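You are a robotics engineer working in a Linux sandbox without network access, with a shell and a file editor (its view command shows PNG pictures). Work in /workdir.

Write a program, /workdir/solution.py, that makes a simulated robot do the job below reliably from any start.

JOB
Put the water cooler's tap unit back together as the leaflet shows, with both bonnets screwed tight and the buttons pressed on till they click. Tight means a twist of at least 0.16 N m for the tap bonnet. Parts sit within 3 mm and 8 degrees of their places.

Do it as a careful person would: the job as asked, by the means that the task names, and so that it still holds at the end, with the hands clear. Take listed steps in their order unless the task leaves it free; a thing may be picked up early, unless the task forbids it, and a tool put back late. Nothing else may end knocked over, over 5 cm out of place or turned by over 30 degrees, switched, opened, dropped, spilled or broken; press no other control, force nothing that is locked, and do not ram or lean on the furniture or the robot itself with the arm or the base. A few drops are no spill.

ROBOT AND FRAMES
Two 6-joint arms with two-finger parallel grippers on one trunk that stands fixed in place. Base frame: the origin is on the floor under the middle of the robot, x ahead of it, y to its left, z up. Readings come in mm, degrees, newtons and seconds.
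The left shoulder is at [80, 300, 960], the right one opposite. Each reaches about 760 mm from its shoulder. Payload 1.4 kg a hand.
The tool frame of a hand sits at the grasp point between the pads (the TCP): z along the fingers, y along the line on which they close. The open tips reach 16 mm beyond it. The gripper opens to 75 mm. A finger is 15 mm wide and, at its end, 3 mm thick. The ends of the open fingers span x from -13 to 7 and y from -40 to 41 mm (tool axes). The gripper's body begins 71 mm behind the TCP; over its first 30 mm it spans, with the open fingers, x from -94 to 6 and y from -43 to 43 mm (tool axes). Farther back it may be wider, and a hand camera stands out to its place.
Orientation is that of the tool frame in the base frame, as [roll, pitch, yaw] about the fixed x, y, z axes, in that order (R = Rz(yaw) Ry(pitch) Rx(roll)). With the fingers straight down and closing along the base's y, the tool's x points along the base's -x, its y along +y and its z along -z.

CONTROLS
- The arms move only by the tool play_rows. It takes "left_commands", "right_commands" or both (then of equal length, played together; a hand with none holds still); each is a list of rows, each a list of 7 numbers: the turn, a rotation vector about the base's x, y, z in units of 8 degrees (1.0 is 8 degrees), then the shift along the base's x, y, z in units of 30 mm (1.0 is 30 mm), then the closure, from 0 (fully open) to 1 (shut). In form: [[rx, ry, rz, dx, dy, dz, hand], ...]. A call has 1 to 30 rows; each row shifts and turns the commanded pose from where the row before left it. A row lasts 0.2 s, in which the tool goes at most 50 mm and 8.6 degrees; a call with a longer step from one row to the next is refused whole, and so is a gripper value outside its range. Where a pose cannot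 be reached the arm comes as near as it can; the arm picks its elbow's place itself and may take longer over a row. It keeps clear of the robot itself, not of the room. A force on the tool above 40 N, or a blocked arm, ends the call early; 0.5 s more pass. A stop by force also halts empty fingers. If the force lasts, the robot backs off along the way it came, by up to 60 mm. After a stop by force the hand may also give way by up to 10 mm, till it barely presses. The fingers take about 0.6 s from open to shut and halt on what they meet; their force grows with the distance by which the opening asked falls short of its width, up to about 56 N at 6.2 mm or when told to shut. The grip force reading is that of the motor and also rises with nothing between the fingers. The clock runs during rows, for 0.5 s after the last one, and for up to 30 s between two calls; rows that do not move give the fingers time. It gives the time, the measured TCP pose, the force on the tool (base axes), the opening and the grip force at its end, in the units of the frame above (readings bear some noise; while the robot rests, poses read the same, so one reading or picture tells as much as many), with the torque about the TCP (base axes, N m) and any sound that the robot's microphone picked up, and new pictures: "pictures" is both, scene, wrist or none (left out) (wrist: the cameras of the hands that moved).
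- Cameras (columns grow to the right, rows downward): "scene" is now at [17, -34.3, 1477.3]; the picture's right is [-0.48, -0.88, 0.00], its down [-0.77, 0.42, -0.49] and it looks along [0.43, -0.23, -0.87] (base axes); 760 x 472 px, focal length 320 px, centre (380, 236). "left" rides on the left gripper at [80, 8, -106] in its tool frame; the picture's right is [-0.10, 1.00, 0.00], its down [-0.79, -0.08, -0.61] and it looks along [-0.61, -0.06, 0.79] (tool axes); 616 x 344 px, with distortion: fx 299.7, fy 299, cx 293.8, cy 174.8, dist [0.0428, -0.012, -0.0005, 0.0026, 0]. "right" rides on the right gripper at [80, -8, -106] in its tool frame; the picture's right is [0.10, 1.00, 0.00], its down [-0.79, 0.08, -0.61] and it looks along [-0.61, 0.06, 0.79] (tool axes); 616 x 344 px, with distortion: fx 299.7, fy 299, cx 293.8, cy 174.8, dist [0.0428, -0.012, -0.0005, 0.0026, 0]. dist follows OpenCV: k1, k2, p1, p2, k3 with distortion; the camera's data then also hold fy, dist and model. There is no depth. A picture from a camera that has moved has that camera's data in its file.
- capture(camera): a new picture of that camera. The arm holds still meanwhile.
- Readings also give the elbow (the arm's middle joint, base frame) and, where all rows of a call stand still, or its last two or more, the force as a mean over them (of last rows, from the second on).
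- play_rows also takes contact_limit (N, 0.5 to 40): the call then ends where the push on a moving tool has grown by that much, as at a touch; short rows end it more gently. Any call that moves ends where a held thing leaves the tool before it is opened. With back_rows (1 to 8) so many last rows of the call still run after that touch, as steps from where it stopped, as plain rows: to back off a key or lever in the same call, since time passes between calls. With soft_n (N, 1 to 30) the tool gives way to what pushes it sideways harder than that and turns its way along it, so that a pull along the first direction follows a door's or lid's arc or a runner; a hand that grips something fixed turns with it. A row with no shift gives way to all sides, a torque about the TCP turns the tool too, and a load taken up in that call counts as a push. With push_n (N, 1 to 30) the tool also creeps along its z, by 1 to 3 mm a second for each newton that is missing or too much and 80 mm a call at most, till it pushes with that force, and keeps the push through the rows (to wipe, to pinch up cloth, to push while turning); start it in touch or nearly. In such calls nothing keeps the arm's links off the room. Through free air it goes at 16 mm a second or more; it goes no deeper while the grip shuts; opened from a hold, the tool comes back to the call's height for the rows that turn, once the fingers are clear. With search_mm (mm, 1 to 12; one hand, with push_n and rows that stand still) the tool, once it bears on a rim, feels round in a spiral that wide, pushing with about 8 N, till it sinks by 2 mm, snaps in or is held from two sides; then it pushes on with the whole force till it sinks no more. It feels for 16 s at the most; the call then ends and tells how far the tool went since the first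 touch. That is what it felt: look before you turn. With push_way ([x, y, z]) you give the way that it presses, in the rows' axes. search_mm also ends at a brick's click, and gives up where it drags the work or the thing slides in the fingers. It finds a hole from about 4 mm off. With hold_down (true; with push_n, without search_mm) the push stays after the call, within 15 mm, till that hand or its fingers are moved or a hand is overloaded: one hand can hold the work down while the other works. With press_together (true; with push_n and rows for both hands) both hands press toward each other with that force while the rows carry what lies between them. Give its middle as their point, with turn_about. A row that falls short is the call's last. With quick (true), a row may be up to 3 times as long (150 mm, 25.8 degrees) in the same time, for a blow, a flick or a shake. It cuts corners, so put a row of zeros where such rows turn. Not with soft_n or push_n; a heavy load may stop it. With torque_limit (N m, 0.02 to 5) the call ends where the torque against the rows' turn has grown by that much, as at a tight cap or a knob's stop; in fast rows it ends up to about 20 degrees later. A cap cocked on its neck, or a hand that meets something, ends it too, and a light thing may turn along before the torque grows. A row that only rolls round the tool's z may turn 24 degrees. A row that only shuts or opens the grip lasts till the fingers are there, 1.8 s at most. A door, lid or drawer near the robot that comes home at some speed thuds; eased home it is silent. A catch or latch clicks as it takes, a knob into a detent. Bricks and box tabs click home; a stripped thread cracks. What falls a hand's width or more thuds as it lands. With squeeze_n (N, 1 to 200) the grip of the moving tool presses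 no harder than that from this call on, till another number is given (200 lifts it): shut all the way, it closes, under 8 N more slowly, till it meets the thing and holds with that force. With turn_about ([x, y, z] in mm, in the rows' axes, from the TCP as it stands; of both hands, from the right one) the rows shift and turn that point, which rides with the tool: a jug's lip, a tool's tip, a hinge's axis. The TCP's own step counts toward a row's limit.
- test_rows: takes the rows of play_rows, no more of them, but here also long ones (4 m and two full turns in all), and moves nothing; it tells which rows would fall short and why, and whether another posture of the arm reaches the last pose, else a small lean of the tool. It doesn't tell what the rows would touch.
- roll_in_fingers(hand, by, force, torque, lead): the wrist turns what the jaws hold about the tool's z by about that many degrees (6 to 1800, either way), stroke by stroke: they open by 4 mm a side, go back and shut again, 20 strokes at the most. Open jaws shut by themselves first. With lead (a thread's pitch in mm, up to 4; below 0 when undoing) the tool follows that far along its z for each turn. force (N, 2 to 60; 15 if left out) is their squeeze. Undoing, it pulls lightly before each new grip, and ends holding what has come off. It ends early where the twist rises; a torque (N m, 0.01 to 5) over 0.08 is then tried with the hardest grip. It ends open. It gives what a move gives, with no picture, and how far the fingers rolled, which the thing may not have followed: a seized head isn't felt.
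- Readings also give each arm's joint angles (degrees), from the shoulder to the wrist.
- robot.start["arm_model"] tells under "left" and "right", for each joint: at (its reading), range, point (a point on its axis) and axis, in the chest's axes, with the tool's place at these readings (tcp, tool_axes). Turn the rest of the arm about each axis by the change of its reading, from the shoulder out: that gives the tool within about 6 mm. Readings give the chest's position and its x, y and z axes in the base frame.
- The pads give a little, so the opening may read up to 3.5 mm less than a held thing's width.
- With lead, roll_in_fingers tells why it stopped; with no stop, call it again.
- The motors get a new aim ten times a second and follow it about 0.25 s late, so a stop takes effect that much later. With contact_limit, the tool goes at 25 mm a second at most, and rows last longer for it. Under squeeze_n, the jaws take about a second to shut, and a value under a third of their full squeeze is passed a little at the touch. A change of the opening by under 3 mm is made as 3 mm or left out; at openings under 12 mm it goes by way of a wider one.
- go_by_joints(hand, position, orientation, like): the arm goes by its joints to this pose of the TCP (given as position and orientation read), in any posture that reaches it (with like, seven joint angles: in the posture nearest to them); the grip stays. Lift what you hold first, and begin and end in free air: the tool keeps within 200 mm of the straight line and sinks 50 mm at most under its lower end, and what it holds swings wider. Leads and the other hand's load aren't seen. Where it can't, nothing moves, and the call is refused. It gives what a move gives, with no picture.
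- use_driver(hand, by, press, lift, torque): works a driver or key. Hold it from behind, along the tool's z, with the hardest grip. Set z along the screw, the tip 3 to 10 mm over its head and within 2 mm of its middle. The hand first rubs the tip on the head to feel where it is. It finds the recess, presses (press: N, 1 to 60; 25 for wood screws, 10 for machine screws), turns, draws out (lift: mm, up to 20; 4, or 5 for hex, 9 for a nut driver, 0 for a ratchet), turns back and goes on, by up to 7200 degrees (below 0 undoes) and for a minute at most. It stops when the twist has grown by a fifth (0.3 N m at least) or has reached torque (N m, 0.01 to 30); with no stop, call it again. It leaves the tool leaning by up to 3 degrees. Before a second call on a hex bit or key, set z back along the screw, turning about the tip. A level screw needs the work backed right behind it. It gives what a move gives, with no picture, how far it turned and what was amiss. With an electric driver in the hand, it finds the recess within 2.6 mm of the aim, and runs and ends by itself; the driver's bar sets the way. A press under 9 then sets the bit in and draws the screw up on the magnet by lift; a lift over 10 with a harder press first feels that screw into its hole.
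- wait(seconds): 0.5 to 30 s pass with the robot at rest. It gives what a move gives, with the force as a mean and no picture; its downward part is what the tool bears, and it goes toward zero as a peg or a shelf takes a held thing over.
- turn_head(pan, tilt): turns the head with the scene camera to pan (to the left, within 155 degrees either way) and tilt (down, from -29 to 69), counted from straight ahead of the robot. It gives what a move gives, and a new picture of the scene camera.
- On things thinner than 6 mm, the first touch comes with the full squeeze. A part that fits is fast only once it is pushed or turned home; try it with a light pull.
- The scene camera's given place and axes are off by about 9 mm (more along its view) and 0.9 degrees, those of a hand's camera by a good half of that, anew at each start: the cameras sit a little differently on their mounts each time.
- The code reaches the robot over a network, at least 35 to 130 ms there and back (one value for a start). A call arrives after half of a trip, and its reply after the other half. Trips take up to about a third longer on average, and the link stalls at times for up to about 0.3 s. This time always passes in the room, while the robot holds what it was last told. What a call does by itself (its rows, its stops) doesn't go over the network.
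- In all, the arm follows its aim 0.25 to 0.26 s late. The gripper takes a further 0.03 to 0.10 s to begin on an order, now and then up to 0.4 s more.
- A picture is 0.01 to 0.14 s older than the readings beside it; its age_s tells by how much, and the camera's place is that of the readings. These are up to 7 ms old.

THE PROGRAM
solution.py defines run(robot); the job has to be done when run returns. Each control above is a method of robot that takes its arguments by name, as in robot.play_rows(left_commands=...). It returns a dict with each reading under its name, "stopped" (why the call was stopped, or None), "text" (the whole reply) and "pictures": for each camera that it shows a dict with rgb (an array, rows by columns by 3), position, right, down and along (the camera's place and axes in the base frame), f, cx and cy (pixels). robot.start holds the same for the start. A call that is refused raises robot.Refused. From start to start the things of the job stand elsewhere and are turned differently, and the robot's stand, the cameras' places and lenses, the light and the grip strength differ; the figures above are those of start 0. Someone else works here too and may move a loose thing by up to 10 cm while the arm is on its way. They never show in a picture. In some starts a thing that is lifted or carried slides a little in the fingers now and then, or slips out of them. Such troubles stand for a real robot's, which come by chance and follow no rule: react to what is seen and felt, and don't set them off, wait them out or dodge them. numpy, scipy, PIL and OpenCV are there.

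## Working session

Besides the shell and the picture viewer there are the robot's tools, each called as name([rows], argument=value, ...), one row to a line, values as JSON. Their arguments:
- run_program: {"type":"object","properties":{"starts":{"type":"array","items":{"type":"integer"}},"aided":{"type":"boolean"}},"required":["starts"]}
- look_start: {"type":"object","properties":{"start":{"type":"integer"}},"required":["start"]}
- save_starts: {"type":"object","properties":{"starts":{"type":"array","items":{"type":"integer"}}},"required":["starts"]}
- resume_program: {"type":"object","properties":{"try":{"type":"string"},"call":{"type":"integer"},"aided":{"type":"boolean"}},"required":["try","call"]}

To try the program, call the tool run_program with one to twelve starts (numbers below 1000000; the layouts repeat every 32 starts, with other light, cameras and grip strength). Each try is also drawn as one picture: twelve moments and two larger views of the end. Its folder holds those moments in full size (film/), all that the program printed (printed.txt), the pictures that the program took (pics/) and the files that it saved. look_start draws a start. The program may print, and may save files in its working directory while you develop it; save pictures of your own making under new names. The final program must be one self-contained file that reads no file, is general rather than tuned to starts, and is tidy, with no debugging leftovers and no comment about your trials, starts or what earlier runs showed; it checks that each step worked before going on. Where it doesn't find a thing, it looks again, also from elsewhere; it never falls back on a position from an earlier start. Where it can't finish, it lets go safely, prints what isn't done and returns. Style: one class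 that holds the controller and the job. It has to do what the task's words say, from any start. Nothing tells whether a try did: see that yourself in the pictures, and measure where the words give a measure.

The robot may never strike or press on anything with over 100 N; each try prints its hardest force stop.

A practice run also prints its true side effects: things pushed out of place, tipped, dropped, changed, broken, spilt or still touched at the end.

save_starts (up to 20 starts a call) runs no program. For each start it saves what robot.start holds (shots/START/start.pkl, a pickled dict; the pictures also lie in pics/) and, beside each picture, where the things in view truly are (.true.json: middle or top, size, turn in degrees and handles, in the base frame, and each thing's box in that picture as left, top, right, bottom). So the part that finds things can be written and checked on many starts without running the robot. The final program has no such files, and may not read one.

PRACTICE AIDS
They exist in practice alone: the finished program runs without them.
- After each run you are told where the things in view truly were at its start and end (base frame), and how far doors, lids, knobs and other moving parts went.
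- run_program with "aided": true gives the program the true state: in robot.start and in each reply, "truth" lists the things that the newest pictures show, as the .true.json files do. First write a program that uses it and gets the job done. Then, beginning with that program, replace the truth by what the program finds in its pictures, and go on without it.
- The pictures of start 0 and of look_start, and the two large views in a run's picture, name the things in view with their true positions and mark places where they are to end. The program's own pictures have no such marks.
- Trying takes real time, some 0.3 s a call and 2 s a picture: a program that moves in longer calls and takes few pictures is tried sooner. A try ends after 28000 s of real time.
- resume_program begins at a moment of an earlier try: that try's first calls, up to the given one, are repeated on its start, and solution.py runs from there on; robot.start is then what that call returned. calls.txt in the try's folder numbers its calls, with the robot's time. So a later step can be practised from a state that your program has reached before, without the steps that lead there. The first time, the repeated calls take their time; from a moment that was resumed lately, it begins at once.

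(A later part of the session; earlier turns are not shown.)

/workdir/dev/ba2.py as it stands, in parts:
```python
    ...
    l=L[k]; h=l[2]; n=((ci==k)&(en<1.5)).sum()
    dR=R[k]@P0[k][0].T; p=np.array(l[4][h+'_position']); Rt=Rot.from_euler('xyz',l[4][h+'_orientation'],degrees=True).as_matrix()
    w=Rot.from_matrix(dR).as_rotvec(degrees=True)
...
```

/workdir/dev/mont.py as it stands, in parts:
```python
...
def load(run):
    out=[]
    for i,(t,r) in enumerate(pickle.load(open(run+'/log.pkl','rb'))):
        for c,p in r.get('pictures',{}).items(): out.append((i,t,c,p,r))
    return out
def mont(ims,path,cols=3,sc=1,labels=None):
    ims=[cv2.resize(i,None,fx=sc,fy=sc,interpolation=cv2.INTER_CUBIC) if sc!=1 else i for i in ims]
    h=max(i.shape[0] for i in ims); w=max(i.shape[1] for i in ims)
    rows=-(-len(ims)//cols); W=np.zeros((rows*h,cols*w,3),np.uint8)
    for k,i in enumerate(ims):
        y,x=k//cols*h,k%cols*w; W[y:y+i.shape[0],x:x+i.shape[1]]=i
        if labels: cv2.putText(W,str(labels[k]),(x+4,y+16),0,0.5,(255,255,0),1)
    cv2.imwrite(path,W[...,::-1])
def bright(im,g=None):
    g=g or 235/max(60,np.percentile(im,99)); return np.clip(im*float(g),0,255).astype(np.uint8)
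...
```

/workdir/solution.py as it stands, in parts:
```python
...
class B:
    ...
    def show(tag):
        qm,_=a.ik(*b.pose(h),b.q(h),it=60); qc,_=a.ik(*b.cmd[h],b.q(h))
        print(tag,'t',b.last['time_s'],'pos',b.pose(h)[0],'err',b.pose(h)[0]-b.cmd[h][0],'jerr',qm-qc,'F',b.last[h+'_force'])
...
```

View /tmp/a.png

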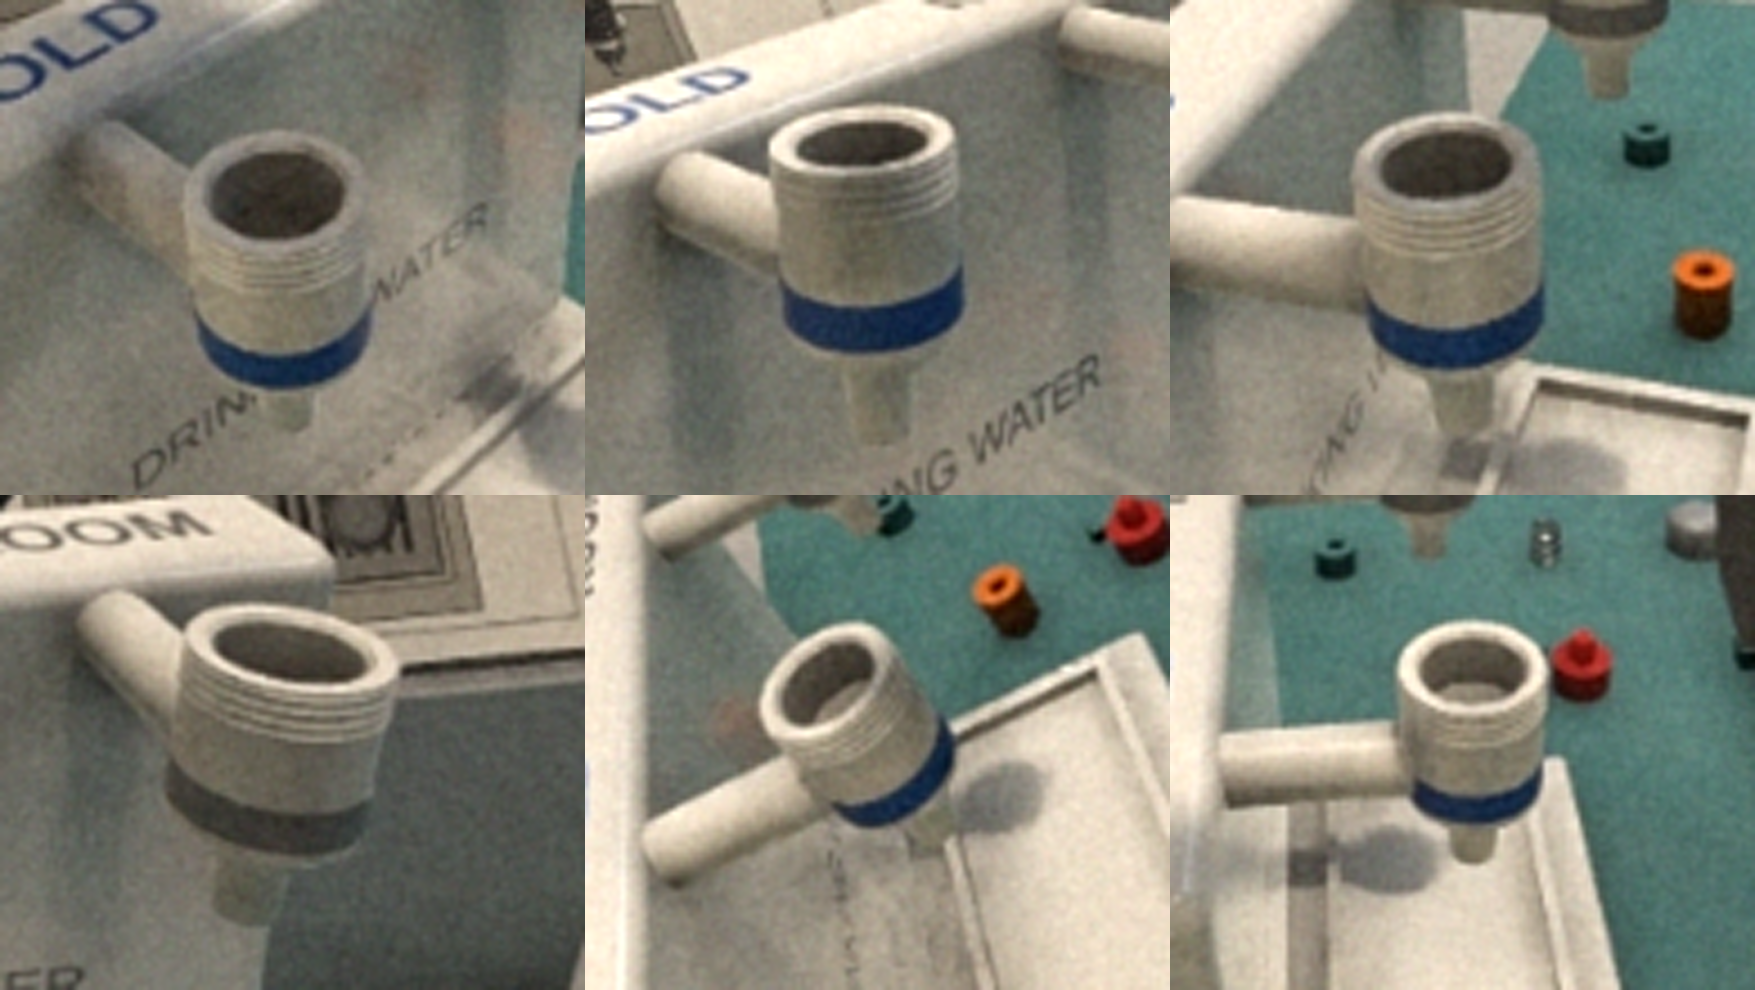

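View /tmp/b.png

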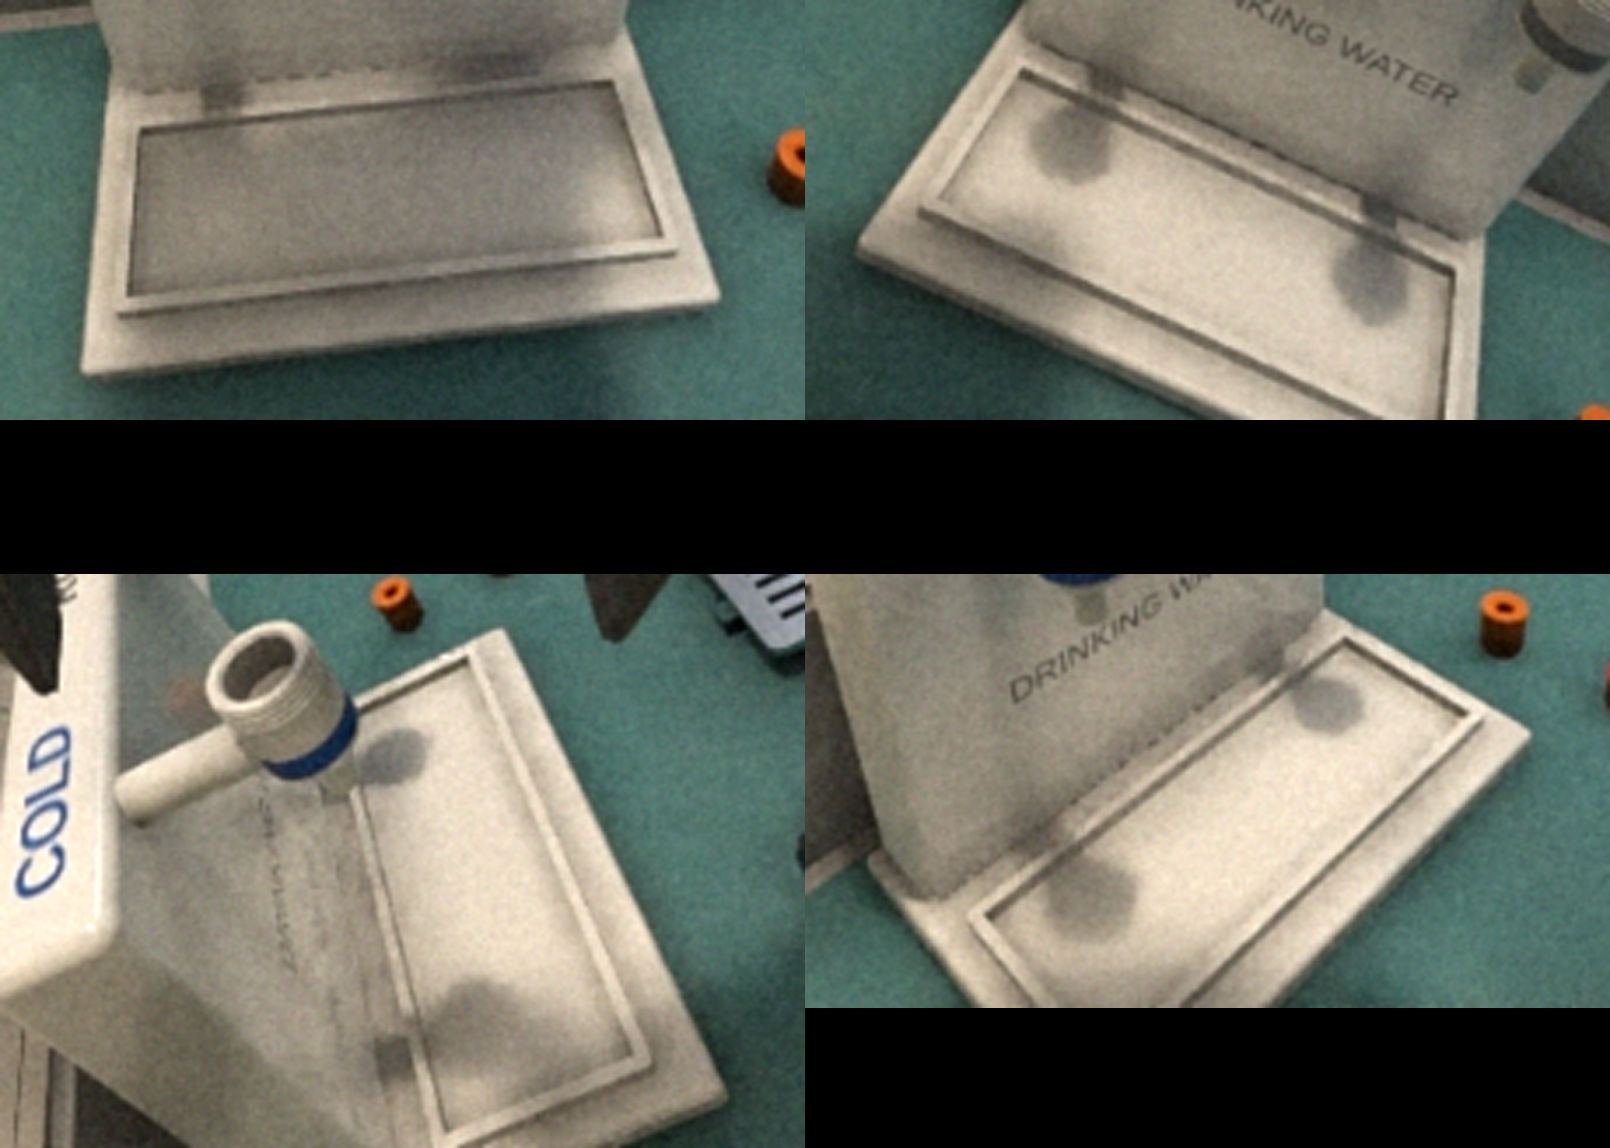

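```bash
mkdir -p /workdir/src && cd /workdir && cat > src/a_geom.py <<'E'
"""Reassembles the tap unit of a water cooler with two soft arms and their cameras.

Lengths are in mm, angles in radians unless a name says otherwise, poses are 4 x 4 matrices.
"""
from types import SimpleNamespace

import cv2
import numpy as np
from scipy.spatial import ConvexHull, cKDTree
from scipy.spatial.transform import Rotation

DEG = np.pi / 180
X, Y, Z = np.eye(3)
HANDS = ('left', 'right')


# ---------------------------------------------------------------- poses

def skew(v):
    return np.array([[0, -v[2], v[1]], [v[2], 0, -v[0]], [-v[1], v[0], 0]])


def turn(vector):
    """Pose that turns by a rotation vector."""
    angle, out = np.linalg.norm(vector), np.eye(4)
    if angle > 1e-12:
        k = skew(vector) / angle
        out[:3, :3] += np.sin(angle) * k + (1 - np.cos(angle)) * k @ k
    return out


def shift(x=0, y=0, z=0):
    out = np.eye(4)
    out[:3, 3] = x, y, z
    return out


def pose(rotation, position):
    out = shift(*position)
    out[:3, :3] = rotation[:3, :3]
    return out


def inverse(frame):
    return pose(frame[:3, :3].T, -frame[:3, 3] @ frame[:3, :3])


def carry(frame, points):
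    return np.asarray(points) @ frame[:3, :3].T + frame[:3, 3]


def rotation_vector(frame):
    return Rotation.from_matrix(frame[:3, :3]).as_rotvec()


def unit(v):
    return v / np.maximum(np.linalg.norm(v, axis=-1, keepdims=True), 1e-9)


def wrap(angle):
    return (angle + np.pi) % (2 * np.pi) - np.pi


def azimuth(v):
    return np.arctan2(v[1], v[0])


def tool_axes(heading, lean, roll=0.0):
    """Tool that points down, leant forward by lean along heading, then rolled about itself."""
    return turn(Z * heading) @ turn(Y * (np.pi - lean)) @ turn(Z * roll)


# ---------------------------------------------------------------- the arm

JOINT_AXES = (Z, Y, Y, Y, X, Z)
LINKS = np.array([[0, 0, 0], [20, 0, 0], [0, 0, 264], [-60, 0, 245], [0, 0, 74], [0, 0, 0]])
WRIST_TO_TCP = np.array([44.0, 0, 166.2])
JOINT_LOW = np.array([-140, -85, 22, -86, -84, -115]) * DEG
JOINT_HIGH = np.array([140, 115, 170, 86, 84, 115]) * DEG


def forward(base, joints):
    """Tool pose, and a point on each joint's axis with that axis."""
    frame, points, axes = shift(*base), [], []
    for link, axis, angle in zip(LINKS, JOINT_AXES, joints):
        frame = frame @ pose(turn(axis * angle), link)
        points.append(frame[:3, 3])
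        axes.append(frame[:3, :3] @ axis)
    return frame @ shift(*WRIST_TO_TCP), np.array(points), np.array(axes)


def backward(base, tool):
    """Joint angles for a tool pose, elbow up; NaN where it is out of reach."""
    wrist = carry(tool, -WRIST_TO_TCP) - base
    heading = azimuth(wrist)
    axes = turn(-Z * heading) @ tool
    pitch = np.arctan2(axes[0, 2], axes[2, 2]) % (2 * np.pi)
    out = np.hypot(*wrist[:2]) - LINKS[1, 0] - LINKS[4, 2] * np.sin(pitch)
    up = wrist[2] - LINKS[4, 2] * np.cos(pitch)
    upper, fore = np.linalg.norm(LINKS[2:4], axis=1)
    cosine = (out ** 2 + up ** 2 - upper ** 2 - fore ** 2) / (2 * upper * fore)
    if abs(cosine) > 1:
        return np.full(6, np.nan)
    bend = np.arccos(cosine)
    shoulder = np.arctan2(out, up) - np.arctan2(fore * np.sin(bend), upper + fore * cosine)
    elbow = bend - np.arctan2(LINKS[3, 0], LINKS[3, 2])
    return np.array([heading, shoulder, elbow, pitch - shoulder - elbow,
                     -np.arcsin(np.clip(axes[1, 2], -1, 1)), np.arctan2(axes[1, 0], axes[1, 1])])


def slack(joints):
    """Angle left to the nearest joint limit; below zero for an impossible posture."""
    return np.nan_to_num(np.minimum(joints - JOINT_LOW, JOINT_HIGH - joints), nan=-1).min()


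# ---------------------------------------------------------------- shapes

def ring(radius, z, sides=24):
    angle = np.arange(sides) * 2 * np.pi / sides
    return np.column_stack([np.cos(angle) * radius * 1.005, np.sin(angle) * radius * 1.005,
                            np.full(sides, z)])


def lathe(*profile, sides=24):
    """Corners of a round piece given as (radius, height) pairs."""
    return np.vstack([ring(radius, z, sides) for radius, z in profile])


def oblong(x, y, z, corner=0.0):
    """Outline of a level rectangle over the ranges x and y, with round corners."""
    points = []
    for quarter, (i, j) in enumerate(((1, 1), (0, 1), (0, 0), (1, 0))):
        for angle in (quarter + np.linspace(0, 1, 4 if corner else 1)) * np.pi / 2:
            points.append([x[i] + corner * (np.cos(angle) + 1 - 2 * i),
                           y[j] + corner * (np.sin(angle) + 1 - 2 * j), z])
    return np.array(points, float)


def block(x, y, z, corner=0.0):
    return np.vstack([oblong(x, y, level, corner) for level in z])


def soft_block(x, y, z, radius):
    """Corners of a box whose edges are all rounded."""
    levels = []
    for angle in np.linspace(0, np.pi / 2, 4):
        inset, rise = radius * (1 - np.cos(angle)), radius * (1 - np.sin(angle))
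        levels.append(block((x[0] + inset, x[1] - inset), (y[0] + inset, y[1] - inset),
                            (z[0] + rise, z[1] - rise), radius - inset + 0.01))
    return np.vstack(levels)


def shape(solids, loops=(), blanks=()):
    """Model made of convex solids and of closed lines; blanks only hide and take room."""
    pieces, ends, faces, first = [], [], [], 0
    for number, corners in enumerate([*solids, *blanks]):
        hull = ConvexHull(corners)
        planes, middle = hull.equations, (corners.min(0) + corners.max(0)) / 2
        pieces.append(SimpleNamespace(
            corners=corners, triangles=hull.simplices, planes=np.unique(planes.round(4), axis=0),
            middle=middle, radius=np.linalg.norm(corners - middle, axis=1).max()))
        if number < len(solids):
            for k in range(3):
                near = hull.neighbors[:, k]
                real = (near > np.arange(len(near))) & ((planes * planes[near])[:, :3].sum(1) < 0.9999)
                ends.append(np.delete(hull.simplices, k, axis=1)[real] + first)
                faces.append(np.stack([planes[real], planes[near[real]]], axis=1))
            first += len(corners)
    for loop in loops:
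        index = np.arange(len(loop))
        ends.append(np.column_stack([index, np.roll(index, -1)]) + first)
        faces.append(np.tile([0, 0, 0, 1.0], (len(loop), 2, 1)))
        first += len(loop)
    corners, faces = np.vstack([*solids, *loops]), np.vstack(faces)
    middle = (corners.min(0) + corners.max(0)) / 2
    return SimpleNamespace(pieces=pieces, corners=corners, ends=np.vstack(ends), faces=faces,
                           sharp=(faces[:, 0, :3] * faces[:, 1, :3]).sum(1) < 0.65, middle=middle,
                           radius=np.linalg.norm(corners - middle, axis=1).max(), skin=None)


def hidden(pieces, eye, points, margin):
    """Which points the pieces, grown by margin, hide from the eye."""
    out, rays = np.zeros(len(points), bool), eye - points
    length = np.maximum((rays ** 2).sum(1), 1e-9)
    for piece in pieces:
        along = np.clip(((piece.middle - points) * rays).sum(1) / length, 0, 1)
        miss = np.linalg.norm(points + along[:, None] * rays - piece.middle, axis=1)
        near = np.flatnonzero((miss < piece.radius + margin) & ~out)
        if len(near):
            height = points[near] @ piece.planes[:, :3].T + piece.planes[:, 3] - margin
            rate = rays[near] @ piece.planes[:, :3].T
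            crossing = -height / np.where(np.abs(rate) < 1e-9, 1e-9, rate)
            enter = np.where(rate <= -1e-9, crossing, 0).max(1).clip(0)
            leave = np.where(rate <= -1e-9, 1, crossing).min(1).clip(max=1)
            out[near] = enter < leave
    return out


# ---------------------------------------------------------------- pictures

def camera_pose(picture):
    axes = np.array([picture['right'], picture['down'], picture['along']], float).T
    return pose(Rotation.from_matrix(axes).as_matrix(), picture['position'])


def lens_of(picture):
    return SimpleNamespace(focal=np.array([picture['f'], picture.get('fy', picture['f'])]),
                           centre=np.array([picture['cx'], picture['cy']]),
                           dist=np.array(picture.get('dist', np.zeros(5)), float),
                           size=np.array(picture['rgb'].shape[1::-1]))


def bend_rays(lens, flat):
    x, y = flat.T
    k1, k2, p1, p2, k3 = lens.dist
    r2 = np.minimum(x * x + y * y, 2.5)
    radial = 1 + r2 * (k1 + r2 * (k2 + r2 * k3))
    return np.column_stack([x * radial + 2 * p1 * x * y + p2 * (r2 + 2 * x * x),
                            y * radial + p1 * (r2 + 2 * y * y) + 2 * p2 * x * y])


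def project(lens, points):
    """Pixels of points given in the camera's frame."""
    flat = np.clip(points[:, :2] / np.maximum(points[:, 2:], 1), -5, 5)
    return bend_rays(lens, flat) * lens.focal + lens.centre


def rays_of(lens, pixels):
    seen = (np.reshape(pixels, (-1, 2)) - lens.centre) / lens.focal
    flat = seen.copy()
    for _ in range(5):
        flat += seen - bend_rays(lens, flat)
    return np.column_stack([flat, np.ones(len(flat))])


def in_picture(lens, pixels, border):
    return ((pixels > border) & (pixels < lens.size - 1 - border)).all(-1)


def sample(image, pixels):
    grid = pixels.astype(np.float32).reshape(len(pixels), -1, 2)
    values = cv2.remap(image, grid, None, cv2.INTER_LINEAR, borderMode=cv2.BORDER_REPLICATE)
    return values.reshape(pixels.shape[:-1] + image.shape[2:])


def outline(model, lens, placed, spacing):
    """Points along the edges that a model shows to a camera, with the edges' directions."""
    eye = inverse(placed)[:3, 3]
    front = model.faces[..., :3] @ eye + model.faces[..., 3] > 0
    rim = front[:, 0] != front[:, 1]
    edges = np.flatnonzero(rim | (model.sharp & front.all(1)))
    start, end = model.corners[model.ends[edges].T]
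    depth = np.maximum(np.linalg.norm((start + end) / 2 - eye, axis=1), 40)
    across = np.linalg.norm(np.cross(end - start, unit((start + end) / 2 - eye)), axis=1)
    steps = np.r_[0, np.cumsum(across * lens.focal[0] / depth / spacing)]
    marks = np.arange(0.5, steps[-1])
    which = np.searchsorted(steps, marks) - 1
    share = (marks - steps[which]) / np.diff(steps)[which]
    points = start[which] + share[:, None] * (end - start)[which]
    way = unit(end - start)[which]
    outward = model.faces[edges[which], :, :3].sum(1) * rim[edges[which], None]
    way[(np.cross(way, points - eye) * outward).sum(1) < 0] *= -1
    return SimpleNamespace(points=points, way=way, rim=rim[edges[which]], edge=edges[which], share=share)


def subset(record, keep):
    return SimpleNamespace(**{name: value[keep] for name, value in vars(record).items()})


def pixel_rates(lens, camera, points):
    """How the pixels of world points move with a twist (turn about the origin, shift)."""
    local = carry(inverse(camera), points)
    rates = np.zeros((len(points), 2, 3))
    rates[:, 0, 0] = rates[:, 1, 1] = 1
    rates[:, :, 2] = -local[:, :2] / local[:, 2:]
    rates = (rates * lens.focal[:, None] / local[:, 2, None, None]) @ camera[:3, :3].T
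    return np.concatenate([np.cross(points[:, None], rates), rates], axis=2)


def edge_image(rgb):
    """Picture in which changes of hue count for more than shadows, scaled by its grain."""
    image = cv2.GaussianBlur(rgb.astype(np.float32), (0, 0), 0.6)
    red, green, blue = cv2.split(image)
    image = cv2.merge([(red + green + blue) / 3, 0.8 * (red - green), 0.6 * (blue - (red + green) / 2)])
    grain = np.median(np.linalg.norm(image[:, 2:] - image[:, :-2], axis=2))
    return image / max(grain, 1.0)


def find_edges(image, pixels, normals, reach):
    """Offset along each normal to the likeliest edge within reach, and that edge's strength."""
    steps = np.arange(-np.ceil(reach) - 1.5, np.ceil(reach) + 1.6, 0.5)
    tangents = normals[:, ::-1] * [1, -1]
    grid = (pixels[:, None, None] + steps[:, None, None] * normals[:, None, None]
            + np.array([-1.2, 0, 1.2])[:, None] * tangents[:, None, None])
    profile = sample(image, grid).mean(2)
    slope, steps = np.linalg.norm(profile[:, 4:] - profile[:, :-4], axis=2), steps[2:-2]
    before, here, after = slope[:, :-2], slope[:, 1:-1], slope[:, 2:]
    merit = (here >= before) * (here > after) * np.sqrt(here) * np.exp(-0.7 * (steps[1:-1] / reach) ** 2)
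    rows, best = np.arange(len(pixels)), merit.argmax(1)
    before, here, after = before[rows, best], here[rows, best], after[rows, best]
    offset = steps[1:-1][best] + 0.25 * (after - before) / np.maximum(2 * here - before - after, 1e-6)
    found = merit[rows, best] > 0
    return np.where(found, offset, 0), here * found


def edge_maps(image):
    """For eight directions, how clearly an edge with that normal runs through each pixel."""
    dx, dy = (cv2.Sobel(image, cv2.CV_32F, *order) / 4 for order in ((1, 0), (0, 1)))
    a, b = (cv2.GaussianBlur(v.sum(2), (0, 0), 0.8) for v in (dx * dx - dy * dy, 2 * dx * dy))
    power = cv2.GaussianBlur((dx * dx + dy * dy).sum(2), (0, 0), 0.8)
    clear = np.hypot(a, b) + 1e-6
    strength = clear / (power + 2.0) * power ** 0.25 / (power ** 0.25 + 1)
    return [strength * np.maximum((a * np.cos(t) + b * np.sin(t)) / clear, 0).astype(np.float32) ** 2
            for t in np.arange(8, dtype=np.float32) * np.float32(np.pi / 4)]
E
cat > /tmp/t.py <<'E'
import pickle,sys
exec(open('/workdir/src/a_geom.py').read())
np.set_printoptions(precision=2,suppress=True,linewidth=200)
for s in (0,5,13,22):
    st=pickle.load(open(f'/workdir/shots/{s}/start.pkl','rb')); print(st['chest position'],st['arm_model']['left']['point'][0],st['pictures']['left']['right'],st['pictures']['left']['position'],[ (k,v) for k,v in st['pictures']['left'].items() if k not in('rgb','right','position','down','along')])
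L=pickle.load(open('/workdir/runs/005_start13/log.pkl','rb'))
for h,sg in(('left',1),('right',-1)):
  E=[]
  for t,r in L:
    T=pose(Rotation.from_euler('xyz',r[h+'_orientation'],degrees=True).as_matrix(),r[h+'_position'])
    b=np.array([60,300*sg,960.]); q=backward(b,T); assert np.abs(forward(b,q)[0]-T).max()<1e-6
    a=np.array(r[h+'_joint angles'])[[0,1,3,4,5,6]]; a[4]-=90
    E.append(np.r_[q/DEG,a])
  E=np.array(E); sgn=np.sign((E[:,:6]*E[:,6:]).sum(0)); print(h,sgn,(E[:,:6]-sgn*E[:,6:]).mean(0),(E[:,:6]-sgn*E[:,6:]).std(0))
E
python3 /tmp/t.py
```

```text
[-0.1, 0.1, 960.0] [60.0, 300.0, -40.9] [0.1  0.99 0.01] [ 226.3  308.  1132.7] [('f', 299.7), ('cx', 293.8), ('cy', 174.8), ('fy', 299.0), ('dist', array([ 0.04, -0.01, -0.  ,  0.  ,  0.  ])), ('model', 'radial'), ('age_s', 0.057)]
[-0.1, -0.1, 960.0] [60.0, 300.0, -40.9] [0.1  0.99 0.  ] [ 220.9  152.9 1132.4] [('f', 299.7), ('cx', 293.8), ('cy', 174.8), ('fy', 299.0), ('dist', array([ 0.04, -0.01, -0.  ,  0.  ,  0.  ])), ('model', 'radial'), ('age_s', 0.039)]
[0.2, -0.1, 960.0] [60.0, 300.0, -40.9] [0.1 1.  0. ] [ 208.1  179.2 1132.8] [('f', 299.7), ('cx', 293.8), ('cy', 174.8), ('fy', 299.0), ('dist', array([ 0.04, -0.01, -0.  ,  0.  ,  0.  ])), ('model', 'radial'), ('age_s', 0.048)]
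[0.1, -0.1, 960.1] [60.0, 300.0, -40.9] [ 0.1   0.99 -0.01] [ 169.8  119.  1133.4] [('f', 299.7), ('cx', 293.8), ('cy', 174.8), ('fy', 299.0), ('dist', array([ 0.04, -0.01, -0.  ,  0.  ,  0.  ])), ('model', 'radial'), ('age_s', 0.043)]
left [-1.  1.  1.  1. -1. -1.] [ 0.02  0.01  0.01 -0.03 -0.    0.03] [0.04 0.05 0.05 0.05 0.05 0.05]
right [1. 1. 1. 1. 1. 1.] [-0.01  0.01  0.   -0.01 -0.01 -0.01] [0.05 0.05 0.04 0.06 0.05 0.04]
```

```bash
cd /workdir && python3 - <<'E'
s=open('src/a_geom.py').read()
old=s[s.index('def forward('):s.index('def backward(')]
new='''def forward(base, joints):
    """Frames of the six joints, then that of the tool."""
    frames = [shift(*base)]
    for link, axis, angle in zip(LINKS, JOINT_AXES, joints):
        frames.append(frames[-1] @ pose(turn(axis * angle), link))
    return np.array(frames[1:] + [frames[-1] @ shift(*WRIST_TO_TCP)])


def joint_twists(frames, about):
    """Turn and shift of a point on the tool per radian of each joint, as columns."""
    axes = np.einsum('jab,jb->ja', frames[:6, :3, :3], JOINT_AXES)
    return np.vstack([axes.T, np.cross(axes, about - frames[:6, :3, 3]).T])


'''
s=s.replace(old,new).replace('JOINT_AXES = (Z, Y, Y, Y, X, Z)','JOINT_AXES = np.array([Z, Y, Y, Y, X, Z])')
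open('src/a_geom.py','w').write(s)
E
cat > src/c_see.py <<'E'


class TapUnitJob:
    """Controller and job. One Kalman filter holds the arms' errors and every thing's pose."""

    # ------------------------------------------------------------ what is known

    def set_up_beliefs(self, start):
        self.state, self.doubt, self.things = np.zeros(0), np.zeros((0, 0)), []
        self.head = self.add_thing('head', None, None, np.eye(4), [0] * 7)
        self.eye = self.add_thing('scene', None, self.head, np.eye(4), [0.8 * DEG] * 3 + [7, 7, 10, 0.006])
        self.hands = [self.add_hand(name, side, start) for name, side in zip(HANDS, (1, -1))]

    def add_states(self, spreads):
        first, count = len(self.state), len(spreads)
        self.state = np.r_[self.state, np.zeros(count)]
        self.doubt = np.pad(self.doubt, (0, count))
        self.doubt[first:, first:] = np.diag(np.square(spreads))
        return np.arange(first, first + count)

    def add_thing(self, name, model, parent, frame, spreads):
        """Its states: turn and shift in the parent's axes, and the bias of its outline or lens."""
        thing = SimpleNamespace(name=name, model=model, parent=parent, frame=frame, known=model is not None,
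                                states=self.add_states(spreads), arm=False)
        self.things.append(thing)
        return thing

    def add_hand(self, name, side, start):
        """Its states: a fixed error of each joint's reading, then one that drifts with the posture."""
        hand = SimpleNamespace(name=name, side=side, base=np.array([60, 300 * side, 960.0]), arm=True,
                               states=self.add_states([2.2 * DEG] * 6 + list(DRIFT)), held=None)
        reading = self.tool_reading(hand, start)
        hand.joints, hand.opening = backward(hand.base, reading), start[name + '_opening']
        mount = inverse(reading) @ camera_pose(start['pictures'][name])
        hand.mount = mount
        hand.camera = self.add_thing(name, None, hand, mount, [0.6 * DEG] * 3 + [4, 4, 4, 0.006])
        hand.fingers = [self.add_thing('finger', model, hand, np.eye(4), [0, 0, 0, 0, 0.15, 0, 0.3])
                        for model in FINGERS]
        hand.body = self.add_thing('palm', PALM, hand, np.eye(4), [0] * 7)
        self.note_posture(hand, reading, hand.opening)
        return hand

    @staticmethod
    def tool_reading(hand, reply):
        axes = Rotation.from_euler('xyz', reply[hand.name + '_orientation'], degrees=True).as_matrix()
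        return pose(axes, reply[hand.name + '_position'])

    def note_posture(self, hand, reading, opening):
        joints = backward(hand.base, reading)
        if np.isnan(joints).any():
            joints = hand.joints
        moved = np.abs(joints - hand.joints)
        keep = np.exp(-np.linalg.norm(moved) / (60 * DEG) - 0.04 * np.minimum(moved / (0.3 * DEG), 1))
        drift = hand.states[6:]
        self.state[drift] *= keep
        self.doubt[drift] *= keep[:, None]
        self.doubt[:, drift] *= keep
        self.doubt[drift, drift] += (1 - keep ** 2) * DRIFT ** 2
        hand.joints, hand.opening = joints, opening
        for finger, side in zip(hand.fingers, (1, -1)):
            finger.frame = shift(y=side * opening / 2)

    def joint_error(self, hand):
        return self.state[hand.states].reshape(2, 6).sum(0)

    def true_joints(self, hand):
        return hand.joints + self.joint_error(hand)

    def where(self, thing):
        if thing is None:
            return np.eye(4)
        if thing.arm:
            return forward(thing.base, self.true_joints(thing))[-1]
        return self.where(thing.parent) @ self.local(thing)

    def local(self, thing):
        change = self.state[thing.states]
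        return pose(turn(change[:3]) @ thing.frame, thing.frame[:3, 3] + change[3:6])

    def twists(self, thing):
        """How a thing's true pose changes with the states."""
        if thing is None:
            return np.zeros((6, len(self.state)))
        if thing.arm:
            out = self.twists(None)
            out[:, thing.states] = np.tile(joint_twists(forward(thing.base, self.true_joints(thing)), 0), 2)
            return out
        out, axes = self.twists(thing.parent), self.where(thing.parent)[:3, :3]
        out[:3, thing.states[:3]] = out[3:, thing.states[3:6]] = axes
        out[3:, thing.states[:3]] = skew(self.where(thing)[:3, 3]) @ axes
        return out

    def put(self, thing, parent, frame, turns, shifts):
        """Believe afresh that a thing is at this world pose and rides with this parent."""
        thing.parent, thing.frame, thing.known = parent, inverse(self.where(parent)) @ frame, True
        self.state[thing.states] = self.doubt[thing.states] = self.doubt[:, thing.states] = 0
        self.doubt[thing.states[6], thing.states[6]] = 0.25 ** 2
        self.loosen(thing, turns, shifts)

    def loosen(self, thing, turns, shifts):
        states = thing.states[:6]
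        self.doubt[states, states] += np.r_[np.ones(3) * turns * DEG, np.ones(3) * shifts] ** 2

    # ------------------------------------------------------------ fitting models to pictures

    def open_view(self, name, picture):
        if name == 'scene':
            camera, self.head.frame = self.eye, camera_pose(picture)
        else:
            hand = self.hands[HANDS.index(name)]
            camera = hand.camera
            self.note_posture(hand, camera_pose(picture) @ inverse(hand.mount), hand.opening)
        return SimpleNamespace(camera=camera, rgb=picture['rgb'], given=lens_of(picture),
                               image=edge_image(picture['rgb']), maps={})

    def lens(self, view):
        zoom = 1 + self.state[view.camera.states[6]]
        return SimpleNamespace(**{**vars(view.given), 'focal': view.given.focal * zoom})

    def pixels(self, view, points):
        local = carry(inverse(self.where(view.camera)), np.reshape(points, (-1, 3)))
        return np.where(local[:, 2:] > 15, project(self.lens(view), local), -100)

    def covered(self, view, points, owner=None):
        """Which world points lie behind a known thing or an arm."""
        eye, out = self.where(view.camera)[:3, 3], np.zeros(len(points), bool)
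        bodies = [(thing.model, self.where(thing), -0.25 if thing is owner else 1.0)
                  for thing in self.things if thing.known]
        for hand in self.hands:
            if view.camera is not hand.camera:
                frames = forward(hand.base, self.true_joints(hand))
                bodies += [(model, frames[joint], 5.0) for joint, model in ARM_LINKS]
        for model, frame, margin in bodies:
            back = inverse(frame)
            out[~out] = hidden(model.pieces, carry(back, eye), carry(back, points[~out]), margin)
        return out

    def trace(self, view, thing):
        """Edge points of a thing that the picture should show."""
        frame, lens = self.where(thing), self.lens(view)
        placed = inverse(self.where(view.camera)) @ frame
        marks = outline(thing.model, lens, placed, 2.5 if thing.model.radius < 60 else 4.0)
        marks = subset(marks, in_picture(lens, self.pixels(view, carry(frame, marks.points)), 4))
        return subset(marks, ~self.covered(view, carry(frame, marks.points), thing))

    def linearise(self, view, group, traces):
        """Pixels and normals of traced edges, and how they move: pixels = rates @ gains @ states."""
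        camera, lens, own = self.where(view.camera), self.lens(view), self.twists(view.camera)
        pixels, normals, rates, gains = [], [], [], []
        for number, (thing, marks) in enumerate(zip(group, traces)):
            frame = self.where(thing)
            points = carry(frame, marks.points)
            here = self.pixels(view, points)
            normal = unit(self.pixels(view, points + 0.1 * marks.way @ frame[:3, :3].T) - here)[:, ::-1] * [1, -1]
            rate = np.zeros((len(points), 2, 8 * len(group)))
            rate[:, :, 8 * number:8 * number + 8] = np.dstack([
                pixel_rates(lens, camera, points), normal * marks.rim[:, None], here - lens.centre])
            gain = np.vstack([self.twists(thing) - own, np.zeros((2, len(self.state)))])
            gain[6, thing.states[6]] = gain[7, view.camera.states[6]] = 1
            for pile, item in zip((pixels, normals, rates, gains), (here, normal, rate, gain)):
                pile.append(item)
        return [np.concatenate(pile) for pile in (pixels, normals, rates, gains)]

    def blurred_maps(self, view, blur):
        if not view.maps:
            view.maps[0] = edge_maps(view.image)
        if blur not in view.maps:
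            view.maps[blur] = np.array([(cv2.GaussianBlur(m, (0, 0), blur) - cv2.blur(m, (8 * blur + 1,) * 2))
                                        * np.sqrt(blur) for m in view.maps[0]])
        return view.maps[blur]

    def search(self, view, group, traces):
        """Anneal random guesses over all that the doubt allows; gives the best change of state."""
        pixels, normals, rates, gains = self.linearise(view, group, traces)
        some = np.linspace(0, len(pixels) - 1, min(len(pixels), 220)).astype(int)
        pixels, rates = pixels[some], rates[some]
        bins = np.round(np.arctan2(normals[some, 1], normals[some, 0]) * 8 / np.pi).astype(int) % 8
        values, vectors = np.linalg.eigh(self.doubt)
        root = vectors * np.sqrt(values.clip(0))
        moves, sizes, ways = np.linalg.svd(rates.reshape(2 * len(pixels), -1) @ gains @ root, full_matrices=False)
        count = min(int((sizes > 0.8 * np.sqrt(len(pixels))).sum()), 8)
        if not count:
            return 0
        moves, spread = (moves * sizes)[:, :count].T.astype(np.float32), sizes[:count] / np.sqrt(len(pixels))
        random = np.random.default_rng(0)
        guesses = 1.2 * random.standard_normal((int(np.clip(60 * np.prod(spread.clip(1.5) / 1.5), 400, 8000)), count))
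        for blur in (4, 4, 2, 2, 1, 1, 1)[0 if spread[0] > 6 else 2:]:
            spots = (pixels + 0.5 + (guesses @ moves).reshape(len(guesses), -1, 2)).astype(int).clip(0, view.given.size - 1)
            merit = self.blurred_maps(view, blur)[bins, spots[..., 1], spots[..., 0]].mean(1)
            best = guesses[np.argsort(0.002 * (guesses ** 2).sum(1) - merit)[:15 * blur]]
            step = np.minimum(0.6 * blur / spread, 0.6)
            guesses = np.vstack([best, np.repeat(best, 20, 0) + step * random.standard_normal((20 * len(best), count))])
        return root @ ways[:count].T @ best[0]

    def fit(self, view, group, need=0.55):
        """Match things to a picture; learn from it if the share of edges found reaches need."""
        traces = [self.trace(view, thing) for thing in group]
        if sum(len(marks.points) for marks in traces) < 12:
            return None
        prior = self.state.copy()
        self.state += self.search(view, group, traces)
        for reach in (3.0, 2.0, 1.6):
            if reach > 2:
                traces = [self.trace(view, thing) for thing in group]
            pixels, normals, rates, gains = self.linearise(view, group, traces)
            if len(pixels) < 12:
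                self.state = prior
                return None
            offsets, strength = find_edges(view.image, pixels, normals, reach)
            rates, spread = np.einsum('na,nak->nk', normals, rates), self.doubt @ gains.T
            wanted, left = offsets + rates @ gains @ (self.state - prior), offsets
            trust = strength ** 4 / (strength ** 4 + 2.5 ** 4) / 0.8 ** 2
            for scale in (reach / 2, reach / 3, reach / 3):
                weighted = rates.T * trust / (1 + (left / scale) ** 2) ** 2
                gain = spread @ np.linalg.inv(np.eye(len(gains)) + weighted @ rates @ gains @ spread)
                self.state = prior + gain @ weighted @ wanted
                left = wanted - rates @ gains @ (self.state - prior)
        support = np.mean((np.abs(left) < 0.8) & (strength > 1.6))
        self.report_fit(view, group, pixels, normals, offsets, left, strength, support)
        if support < need:
            self.state = prior
        else:
            self.doubt -= gain @ weighted @ rates @ spread.T
            self.doubt = (self.doubt + self.doubt.T) / 2
        return support

    def report_fit(self, *details):
        pass
E
cat > src/b_models_dev.py <<'E'


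# ---------------------------------------------------------------- models
DIM = {}
def P(name, value):
    return DIM.setdefault(name, value)

def finger_solids():
    secs = [(16, -7, 4, 0, 3), (-8, -23, 6, 0.3, 8), (-45, -55, 6, 1, 21), (-62, -94, 6, 1.5, 27)]
    S = []
    for k, (z, xb, xf, yi, yo) in enumerate(secs):
        S.append(np.array([[P(f'f{k}xfi', xf), P(f'f{k}yfi', yi), P(f'f{k}zfi', z)], [P(f'f{k}xfo', xf), P(f'f{k}yfo', yo), P(f'f{k}zfo', z)],
                           [P(f'f{k}xbi', xb), P(f'f{k}ybi', yi), P(f'f{k}zbi', z)], [P(f'f{k}xbo', xb), P(f'f{k}ybo', min(yo, 5)), P(f'f{k}zbo', z)]], float))
    return [np.vstack(S[k:k + 2]) for k in range(3)]

def unit_parts():
    bx, by = (-65, 65), (-100, 100)
    solids = [soft_block((-P('bx', 65), P('bx', 65)), (-P('by', 100), P('by', 100)), (0, P('bz', 12)), P('br', 2)),
              soft_block((P('wx0', 30), P('wx1', 60)), (-P('wy', 90), P('wy', 90)), (6, P('wz', 172)), P('wr', 4))]
    loops = []
    px, fx, fy, fw, fz = P('px', -18), P('fx', 30), P('fy', 86), P('fw', 3), P('fz', 16)
    solids.append(block((px - fx - fw, px + fx + fw), (-fy - fw, fy + fw), (P('bz', 12) + 0.3, fz)))
    loops.append(oblong((px - fx, px + fx), (-fy, fy), fz))
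    for side in (1, -1):
        at = shift(P('tx', -18), side * P('ty', 53))
        solids.append(carry(at, lathe((P('tr', 14), P('tz0', 142)), (P('tr1', 14), P('tz1', 178)))))
        solids.append(carry(at, lathe((P('sr0', 4), P('sz', 126)), (P('sr1', 6), 145), sides=16)))
        solids.append(carry(at @ shift(z=P('pz', 160)) @ turn(Y * np.pi / 2), lathe((P('pr', 6.5), 10), (P('pr', 6.5), 52), sides=16)))
        loops.append(carry(at, ring(P('bore', 10), P('tz1', 178))))
        loops.append(carry(at, ring(P('tr', 14) + .05, P('band', 150))))
    return solids, loops

def mat_parts():
    return [], [oblong((P('mx0', -240), P('mx1', 75)), (P('my0', -400), P('my1', 400)), 0)]

DRIFT = np.array([0.1, 0.12, 0.12, 0.2, 0.2, 0.2]) * DEG
FINGERS = [shape([s * [1, side, 1] for s in finger_solids()]) for side in (1, -1)]
PALM = shape([block((-94, 6), (-43, 43), (-101, -62))])
ARM_LINKS = []
UNIT = shape(*unit_parts())
MAT = shape(*mat_parts())
E
cat > dev/lib.py <<'E'
import sys,pickle,time
sys.path.insert(0,'/workdir/dev')
from mont import load,mont,bright
import numpy as np
np.set_printoptions(precision=2,suppress=True,linewidth=220)
def source(*names): return ''.join(open('/workdir/src/'+n+'.py').read() for n in names)
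def overlay(view,fits,sc=2,flip=True):
    import cv2
    im=cv2.resize(bright(view.rgb),None,fx=sc,fy=sc,interpolation=cv2.INTER_CUBIC)
    for pixels,normals,offsets,left,strength in fits:
        for p,n,o,l,s in zip(pixels,normals,offsets,left,strength):
            c=(0,255,0) if abs(l)<.8 and s>1.6 else (255,0,255) if s>1.6 else (255,160,0)
            u=((p+n*(o-l)+.5)*sc-.5); cv2.circle(im,tuple((u*8).astype(int).tolist()),8 if sc<3 else 12,c,-1,cv2.LINE_AA,3)
    return np.ascontiguousarray(im[::-1,::-1]) if flip and view.camera.name!='scene' else im
E
cat > /tmp/t.py <<'E'
import sys; sys.path.insert(0,'/workdir/dev')
from lib import *
exec(source('a_geom','b_models_dev','c_see'))
st=pickle.load(open('/workdir/shots/13/start.pkl','rb'))
j=TapUnitJob(); j.set_up_beliefs(st)
L=load('/workdir/runs/005_start13')
v=j.open_view('scene',L[0][3]); T=j.where(j.eye)
im=cv2.resize(bright(v.rgb),None,fx=2,fy=2,interpolation=cv2.INTER_CUBIC)
for x in range(100,700,50):
  for y in range(-500,551,50):
    u=j.pixels(v,[x,y,740])[0]; cv2.circle(im,tuple((u*2+.5).astype(int).tolist()),2 if x%100 or y%100 else 4,(255,0,0) if x==400 or y==0 else (255,255,0),-1)
cv2.imwrite('/tmp/a.png',im[200:700,300:1300,::-1])
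E
python3 /tmp/t.py
```

```text
(no output)
```

View /tmp/a.png

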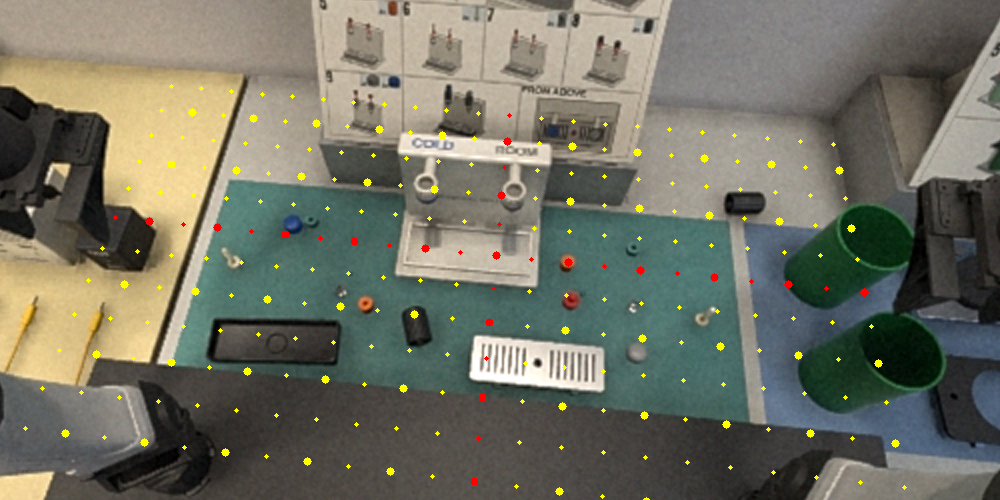

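```bash
cd /workdir && sed -i "s/P('mx1', 75)/P('mx1', 72)/; s/P('my0', -400), P('my1', 400)/P('my0', -357), P('my1', 357)/" src/b_models_dev.py && cat > /tmp/t.py <<'E'
import sys; sys.path.insert(0,'/workdir/dev')
from lib import *
exec(source('a_geom','b_models_dev','c_see'))
st=pickle.load(open('/workdir/shots/13/start.pkl','rb'))
class J(TapUnitJob):
    def report_fit(s,view,group,pixels,normals,offsets,left,strength,support): s.fits.append((pixels,normals,offsets,left,strength))
j=J(); j.set_up_beliefs(st)
U=j.add_thing('unit',UNIT,None,shift(410,30,740),[0,0,0.01*DEG,0.3,0.3,0,0.25])
M=j.add_thing('mat',MAT,None,shift(410,30,740),[0,0,0.01*DEG,3,3,0,0.0])
L=load('/workdir/runs/005_start13'); ims=[];lab=[];saved=[]
for k,(i,t,c,p,r) in enumerate(L):
    t0=time.time(); j.fits=[]
    if c!='scene': j.hands[HANDS.index(c)].opening=r[c+'_opening']
    v=j.open_view(c,p)
    s=j.fit(v,[U,M],need=0.3)
    if c!='scene': j.fit(v,v.camera.parent.fingers,need=2)
    print(k,c,s,round(time.time()-t0,2), j.joint_error(v.camera.parent)/DEG if c!='scene' else '',j.state[v.camera.states]*[57,57,57,1,1,1,100])
    ims.append(overlay(v,j.fits,2)); lab.append(f'{k} {s}'); saved.append((j.state.copy()))
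mont([ims[k] for k in (1,5,8,18,22,27)],'/tmp/a.png',2,0.8,[lab[k] for k in (1,5,8,18,22,27)])
E
python3 /tmp/t.py
```

```text
0 scene 0.5497076023391813 0.26  [-0.6   0.07  0.65  2.35  0.57 11.39  0.39]
1 left 0.43728813559322033 0.38 [-0.67 -0.54 -0.03  1.65 -1.05 -0.35] [-0.15 -0.03  0.    0.2  -0.53 -1.34 -0.31]
2 left 0.42135922330097086 0.17 [-0.76 -0.14 -0.61  1.61 -0.84 -0.45] [-0.4  -0.09 -0.09  0.78  1.33 -1.19 -0.33]
3 left 0.38940092165898615 0.15 [-0.67 -0.26 -0.1   1.09 -0.89 -0.07] [-0.48 -0.06 -0.07  0.69  0.99 -3.15 -0.37]
4 left 0.38979591836734695 0.18 [-0.   -0.61 -0.48  1.56 -0.85 -0.16] [-0.48  0.04  0.07  2.54 -1.83 -2.47  0.03]
5 left 0.49391727493917276 0.18 [-0.15 -0.4  -0.39  1.13 -0.65  0.07] [-0.62  0.11  0.05  2.41 -1.23 -2.81 -0.11]
6 left 0.5413385826771654 0.16 [-0.19 -0.43 -0.03  1.09 -0.37  0.19] [-0.66  0.04  0.05  1.72 -1.38 -3.54 -0.14]
7 left 0.31194295900178254 0.17 [-0.09 -0.43 -0.03  1.22 -0.66  0.13] [-0.71 -0.06  0.05  1.35 -1.34 -3.42 -0.2 ]
8 left 0.3516949152542373 0.16 [-0.02 -0.61 -0.04  1.33 -0.35  0.17] [-0.67 -0.05  0.04  1.47 -1.4  -3.37 -0.15]
9 left 0.3788659793814433 0.16 [-0.03 -0.56 -0.02  1.23 -0.46  0.24] [-0.67 -0.05  0.04  1.52 -1.37 -3.62 -0.11]
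10 left 0.40461215932914046 0.16 [ 0.01 -0.58  0.07  1.11 -0.59  0.23] [-0.69 -0.03  0.05  1.71 -1.59 -4.04 -0.03]
11 left 0.2889447236180904 0.17 [-0.01 -0.5   0.05  1.08 -0.5   0.22] [-0.69 -0.03  0.05  1.71 -1.59 -4.04 -0.03]
12 left 0.4510250569476082 0.18 [-0.03 -0.5   0.06  1.19 -0.41  0.23] [-0.69 -0.02  0.05  1.89 -1.58 -4.37  0.08]
13 left 0.38974358974358975 0.17 [ 0.08 -0.47  0.05  1.13 -0.73  0.3 ] [-0.7  -0.02  0.04  1.98 -1.54 -4.42  0.13]
14 left 0.44310344827586207 0.16 [-0.06 -0.72  0.1   1.05 -0.5   0.06] [-0.7   0.01  0.01  2.17 -1.22 -4.97  0.2 ]
15 left 0.5167364016736402 0.17 [-0.05 -0.54  0.22  0.75 -0.92  0.5 ] [-0.72  0.09  0.02  2.24 -1.23 -5.13  0.14]
16 right 0.4127272727272727 0.35 [-0.02 -0.37  0.29  0.84  0.33  2.73] [ 0.09 -0.02  0.17  1.16  0.5  -0.54 -0.05]
17 right 0.3777372262773723 0.23 [-0.2  -0.47  0.16  0.29  0.    2.35] [ 0.68 -0.03  0.15  2.52  0.27  0.06 -0.2 ]
18 right 0.334841628959276 0.15 [-0.15 -0.55  0.54 -0.04  0.11  2.46] [ 0.71  0.01  0.18  1.92 -0.05 -1.08 -0.25]
19 right 0.41561181434599154 0.15 [-0.03 -0.68  0.61 -0.31  0.    2.17] [ 0.78  0.09  0.19  1.58 -0.4  -1.22 -0.33]
20 right 0.34988179669030733 0.15 [ 0.08 -0.73  0.83 -0.27  0.01  2.29] [ 0.77  0.08  0.21  1.05 -0.65 -1.33 -0.29]
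21 right 0.4158215010141988 0.14 [ 0.12 -0.82  0.92 -0.45  0.13  1.96] [ 0.79  0.13  0.21  0.94 -0.73 -1.82 -0.25]
22 right 0.3485714285714286 0.14 [-0.01 -0.77  1.19 -0.37  0.17  2.29] [ 0.82  0.08  0.22  0.53 -0.99 -2.17 -0.21]
23 right 0.3644251626898048 0.14 [-0.09 -1.    1.05 -0.12  0.11  2.18] [ 0.81  0.14  0.21  0.74 -1.   -2.21 -0.12]
24 right 0.3341645885286783 0.15 [-0.11 -0.92  1.21 -0.34  0.26  2.13] [ 0.82  0.14  0.21  0.79 -1.07 -2.73 -0.08]
25 right 0.3426724137931034 0.17 [-0.05 -0.79  1.2  -0.6   0.27  1.83] [ 0.81  0.18  0.21  0.71 -1.2  -2.7  -0.2 ]
26 right 0.2248062015503876 0.16 [-0.01 -0.81  1.2  -0.57  0.13  2.12] [ 0.81  0.18  0.21  0.71 -1.2  -2.7  -0.2 ]
27 right 0.38148984198645597 0.16 [-0.13 -0.91  1.19 -0.48  0.7   1.77] [ 0.85  0.16  0.2   0.81 -1.44 -2.69 -0.15]
28 right 0.3435114503816794 0.17 [-0.08 -0.85  1.18 -0.43  0.39  1.92] [ 0.86  0.17  0.2   0.8  -1.45 -2.54 -0.16]
29 right 0.303236797274276 0.16 [ 0.01 -1.05  1.26 -0.36  0.09  2.  ] [ 0.88  0.2   0.21  0.79 -1.71 -2.79 -0.11]
30 right 0.3367139959432049 0.16 [-0.01 -0.84  1.27 -0.55  0.62  1.75] [ 0.87  0.29  0.21  1.13 -1.85 -3.12 -0.03]
```

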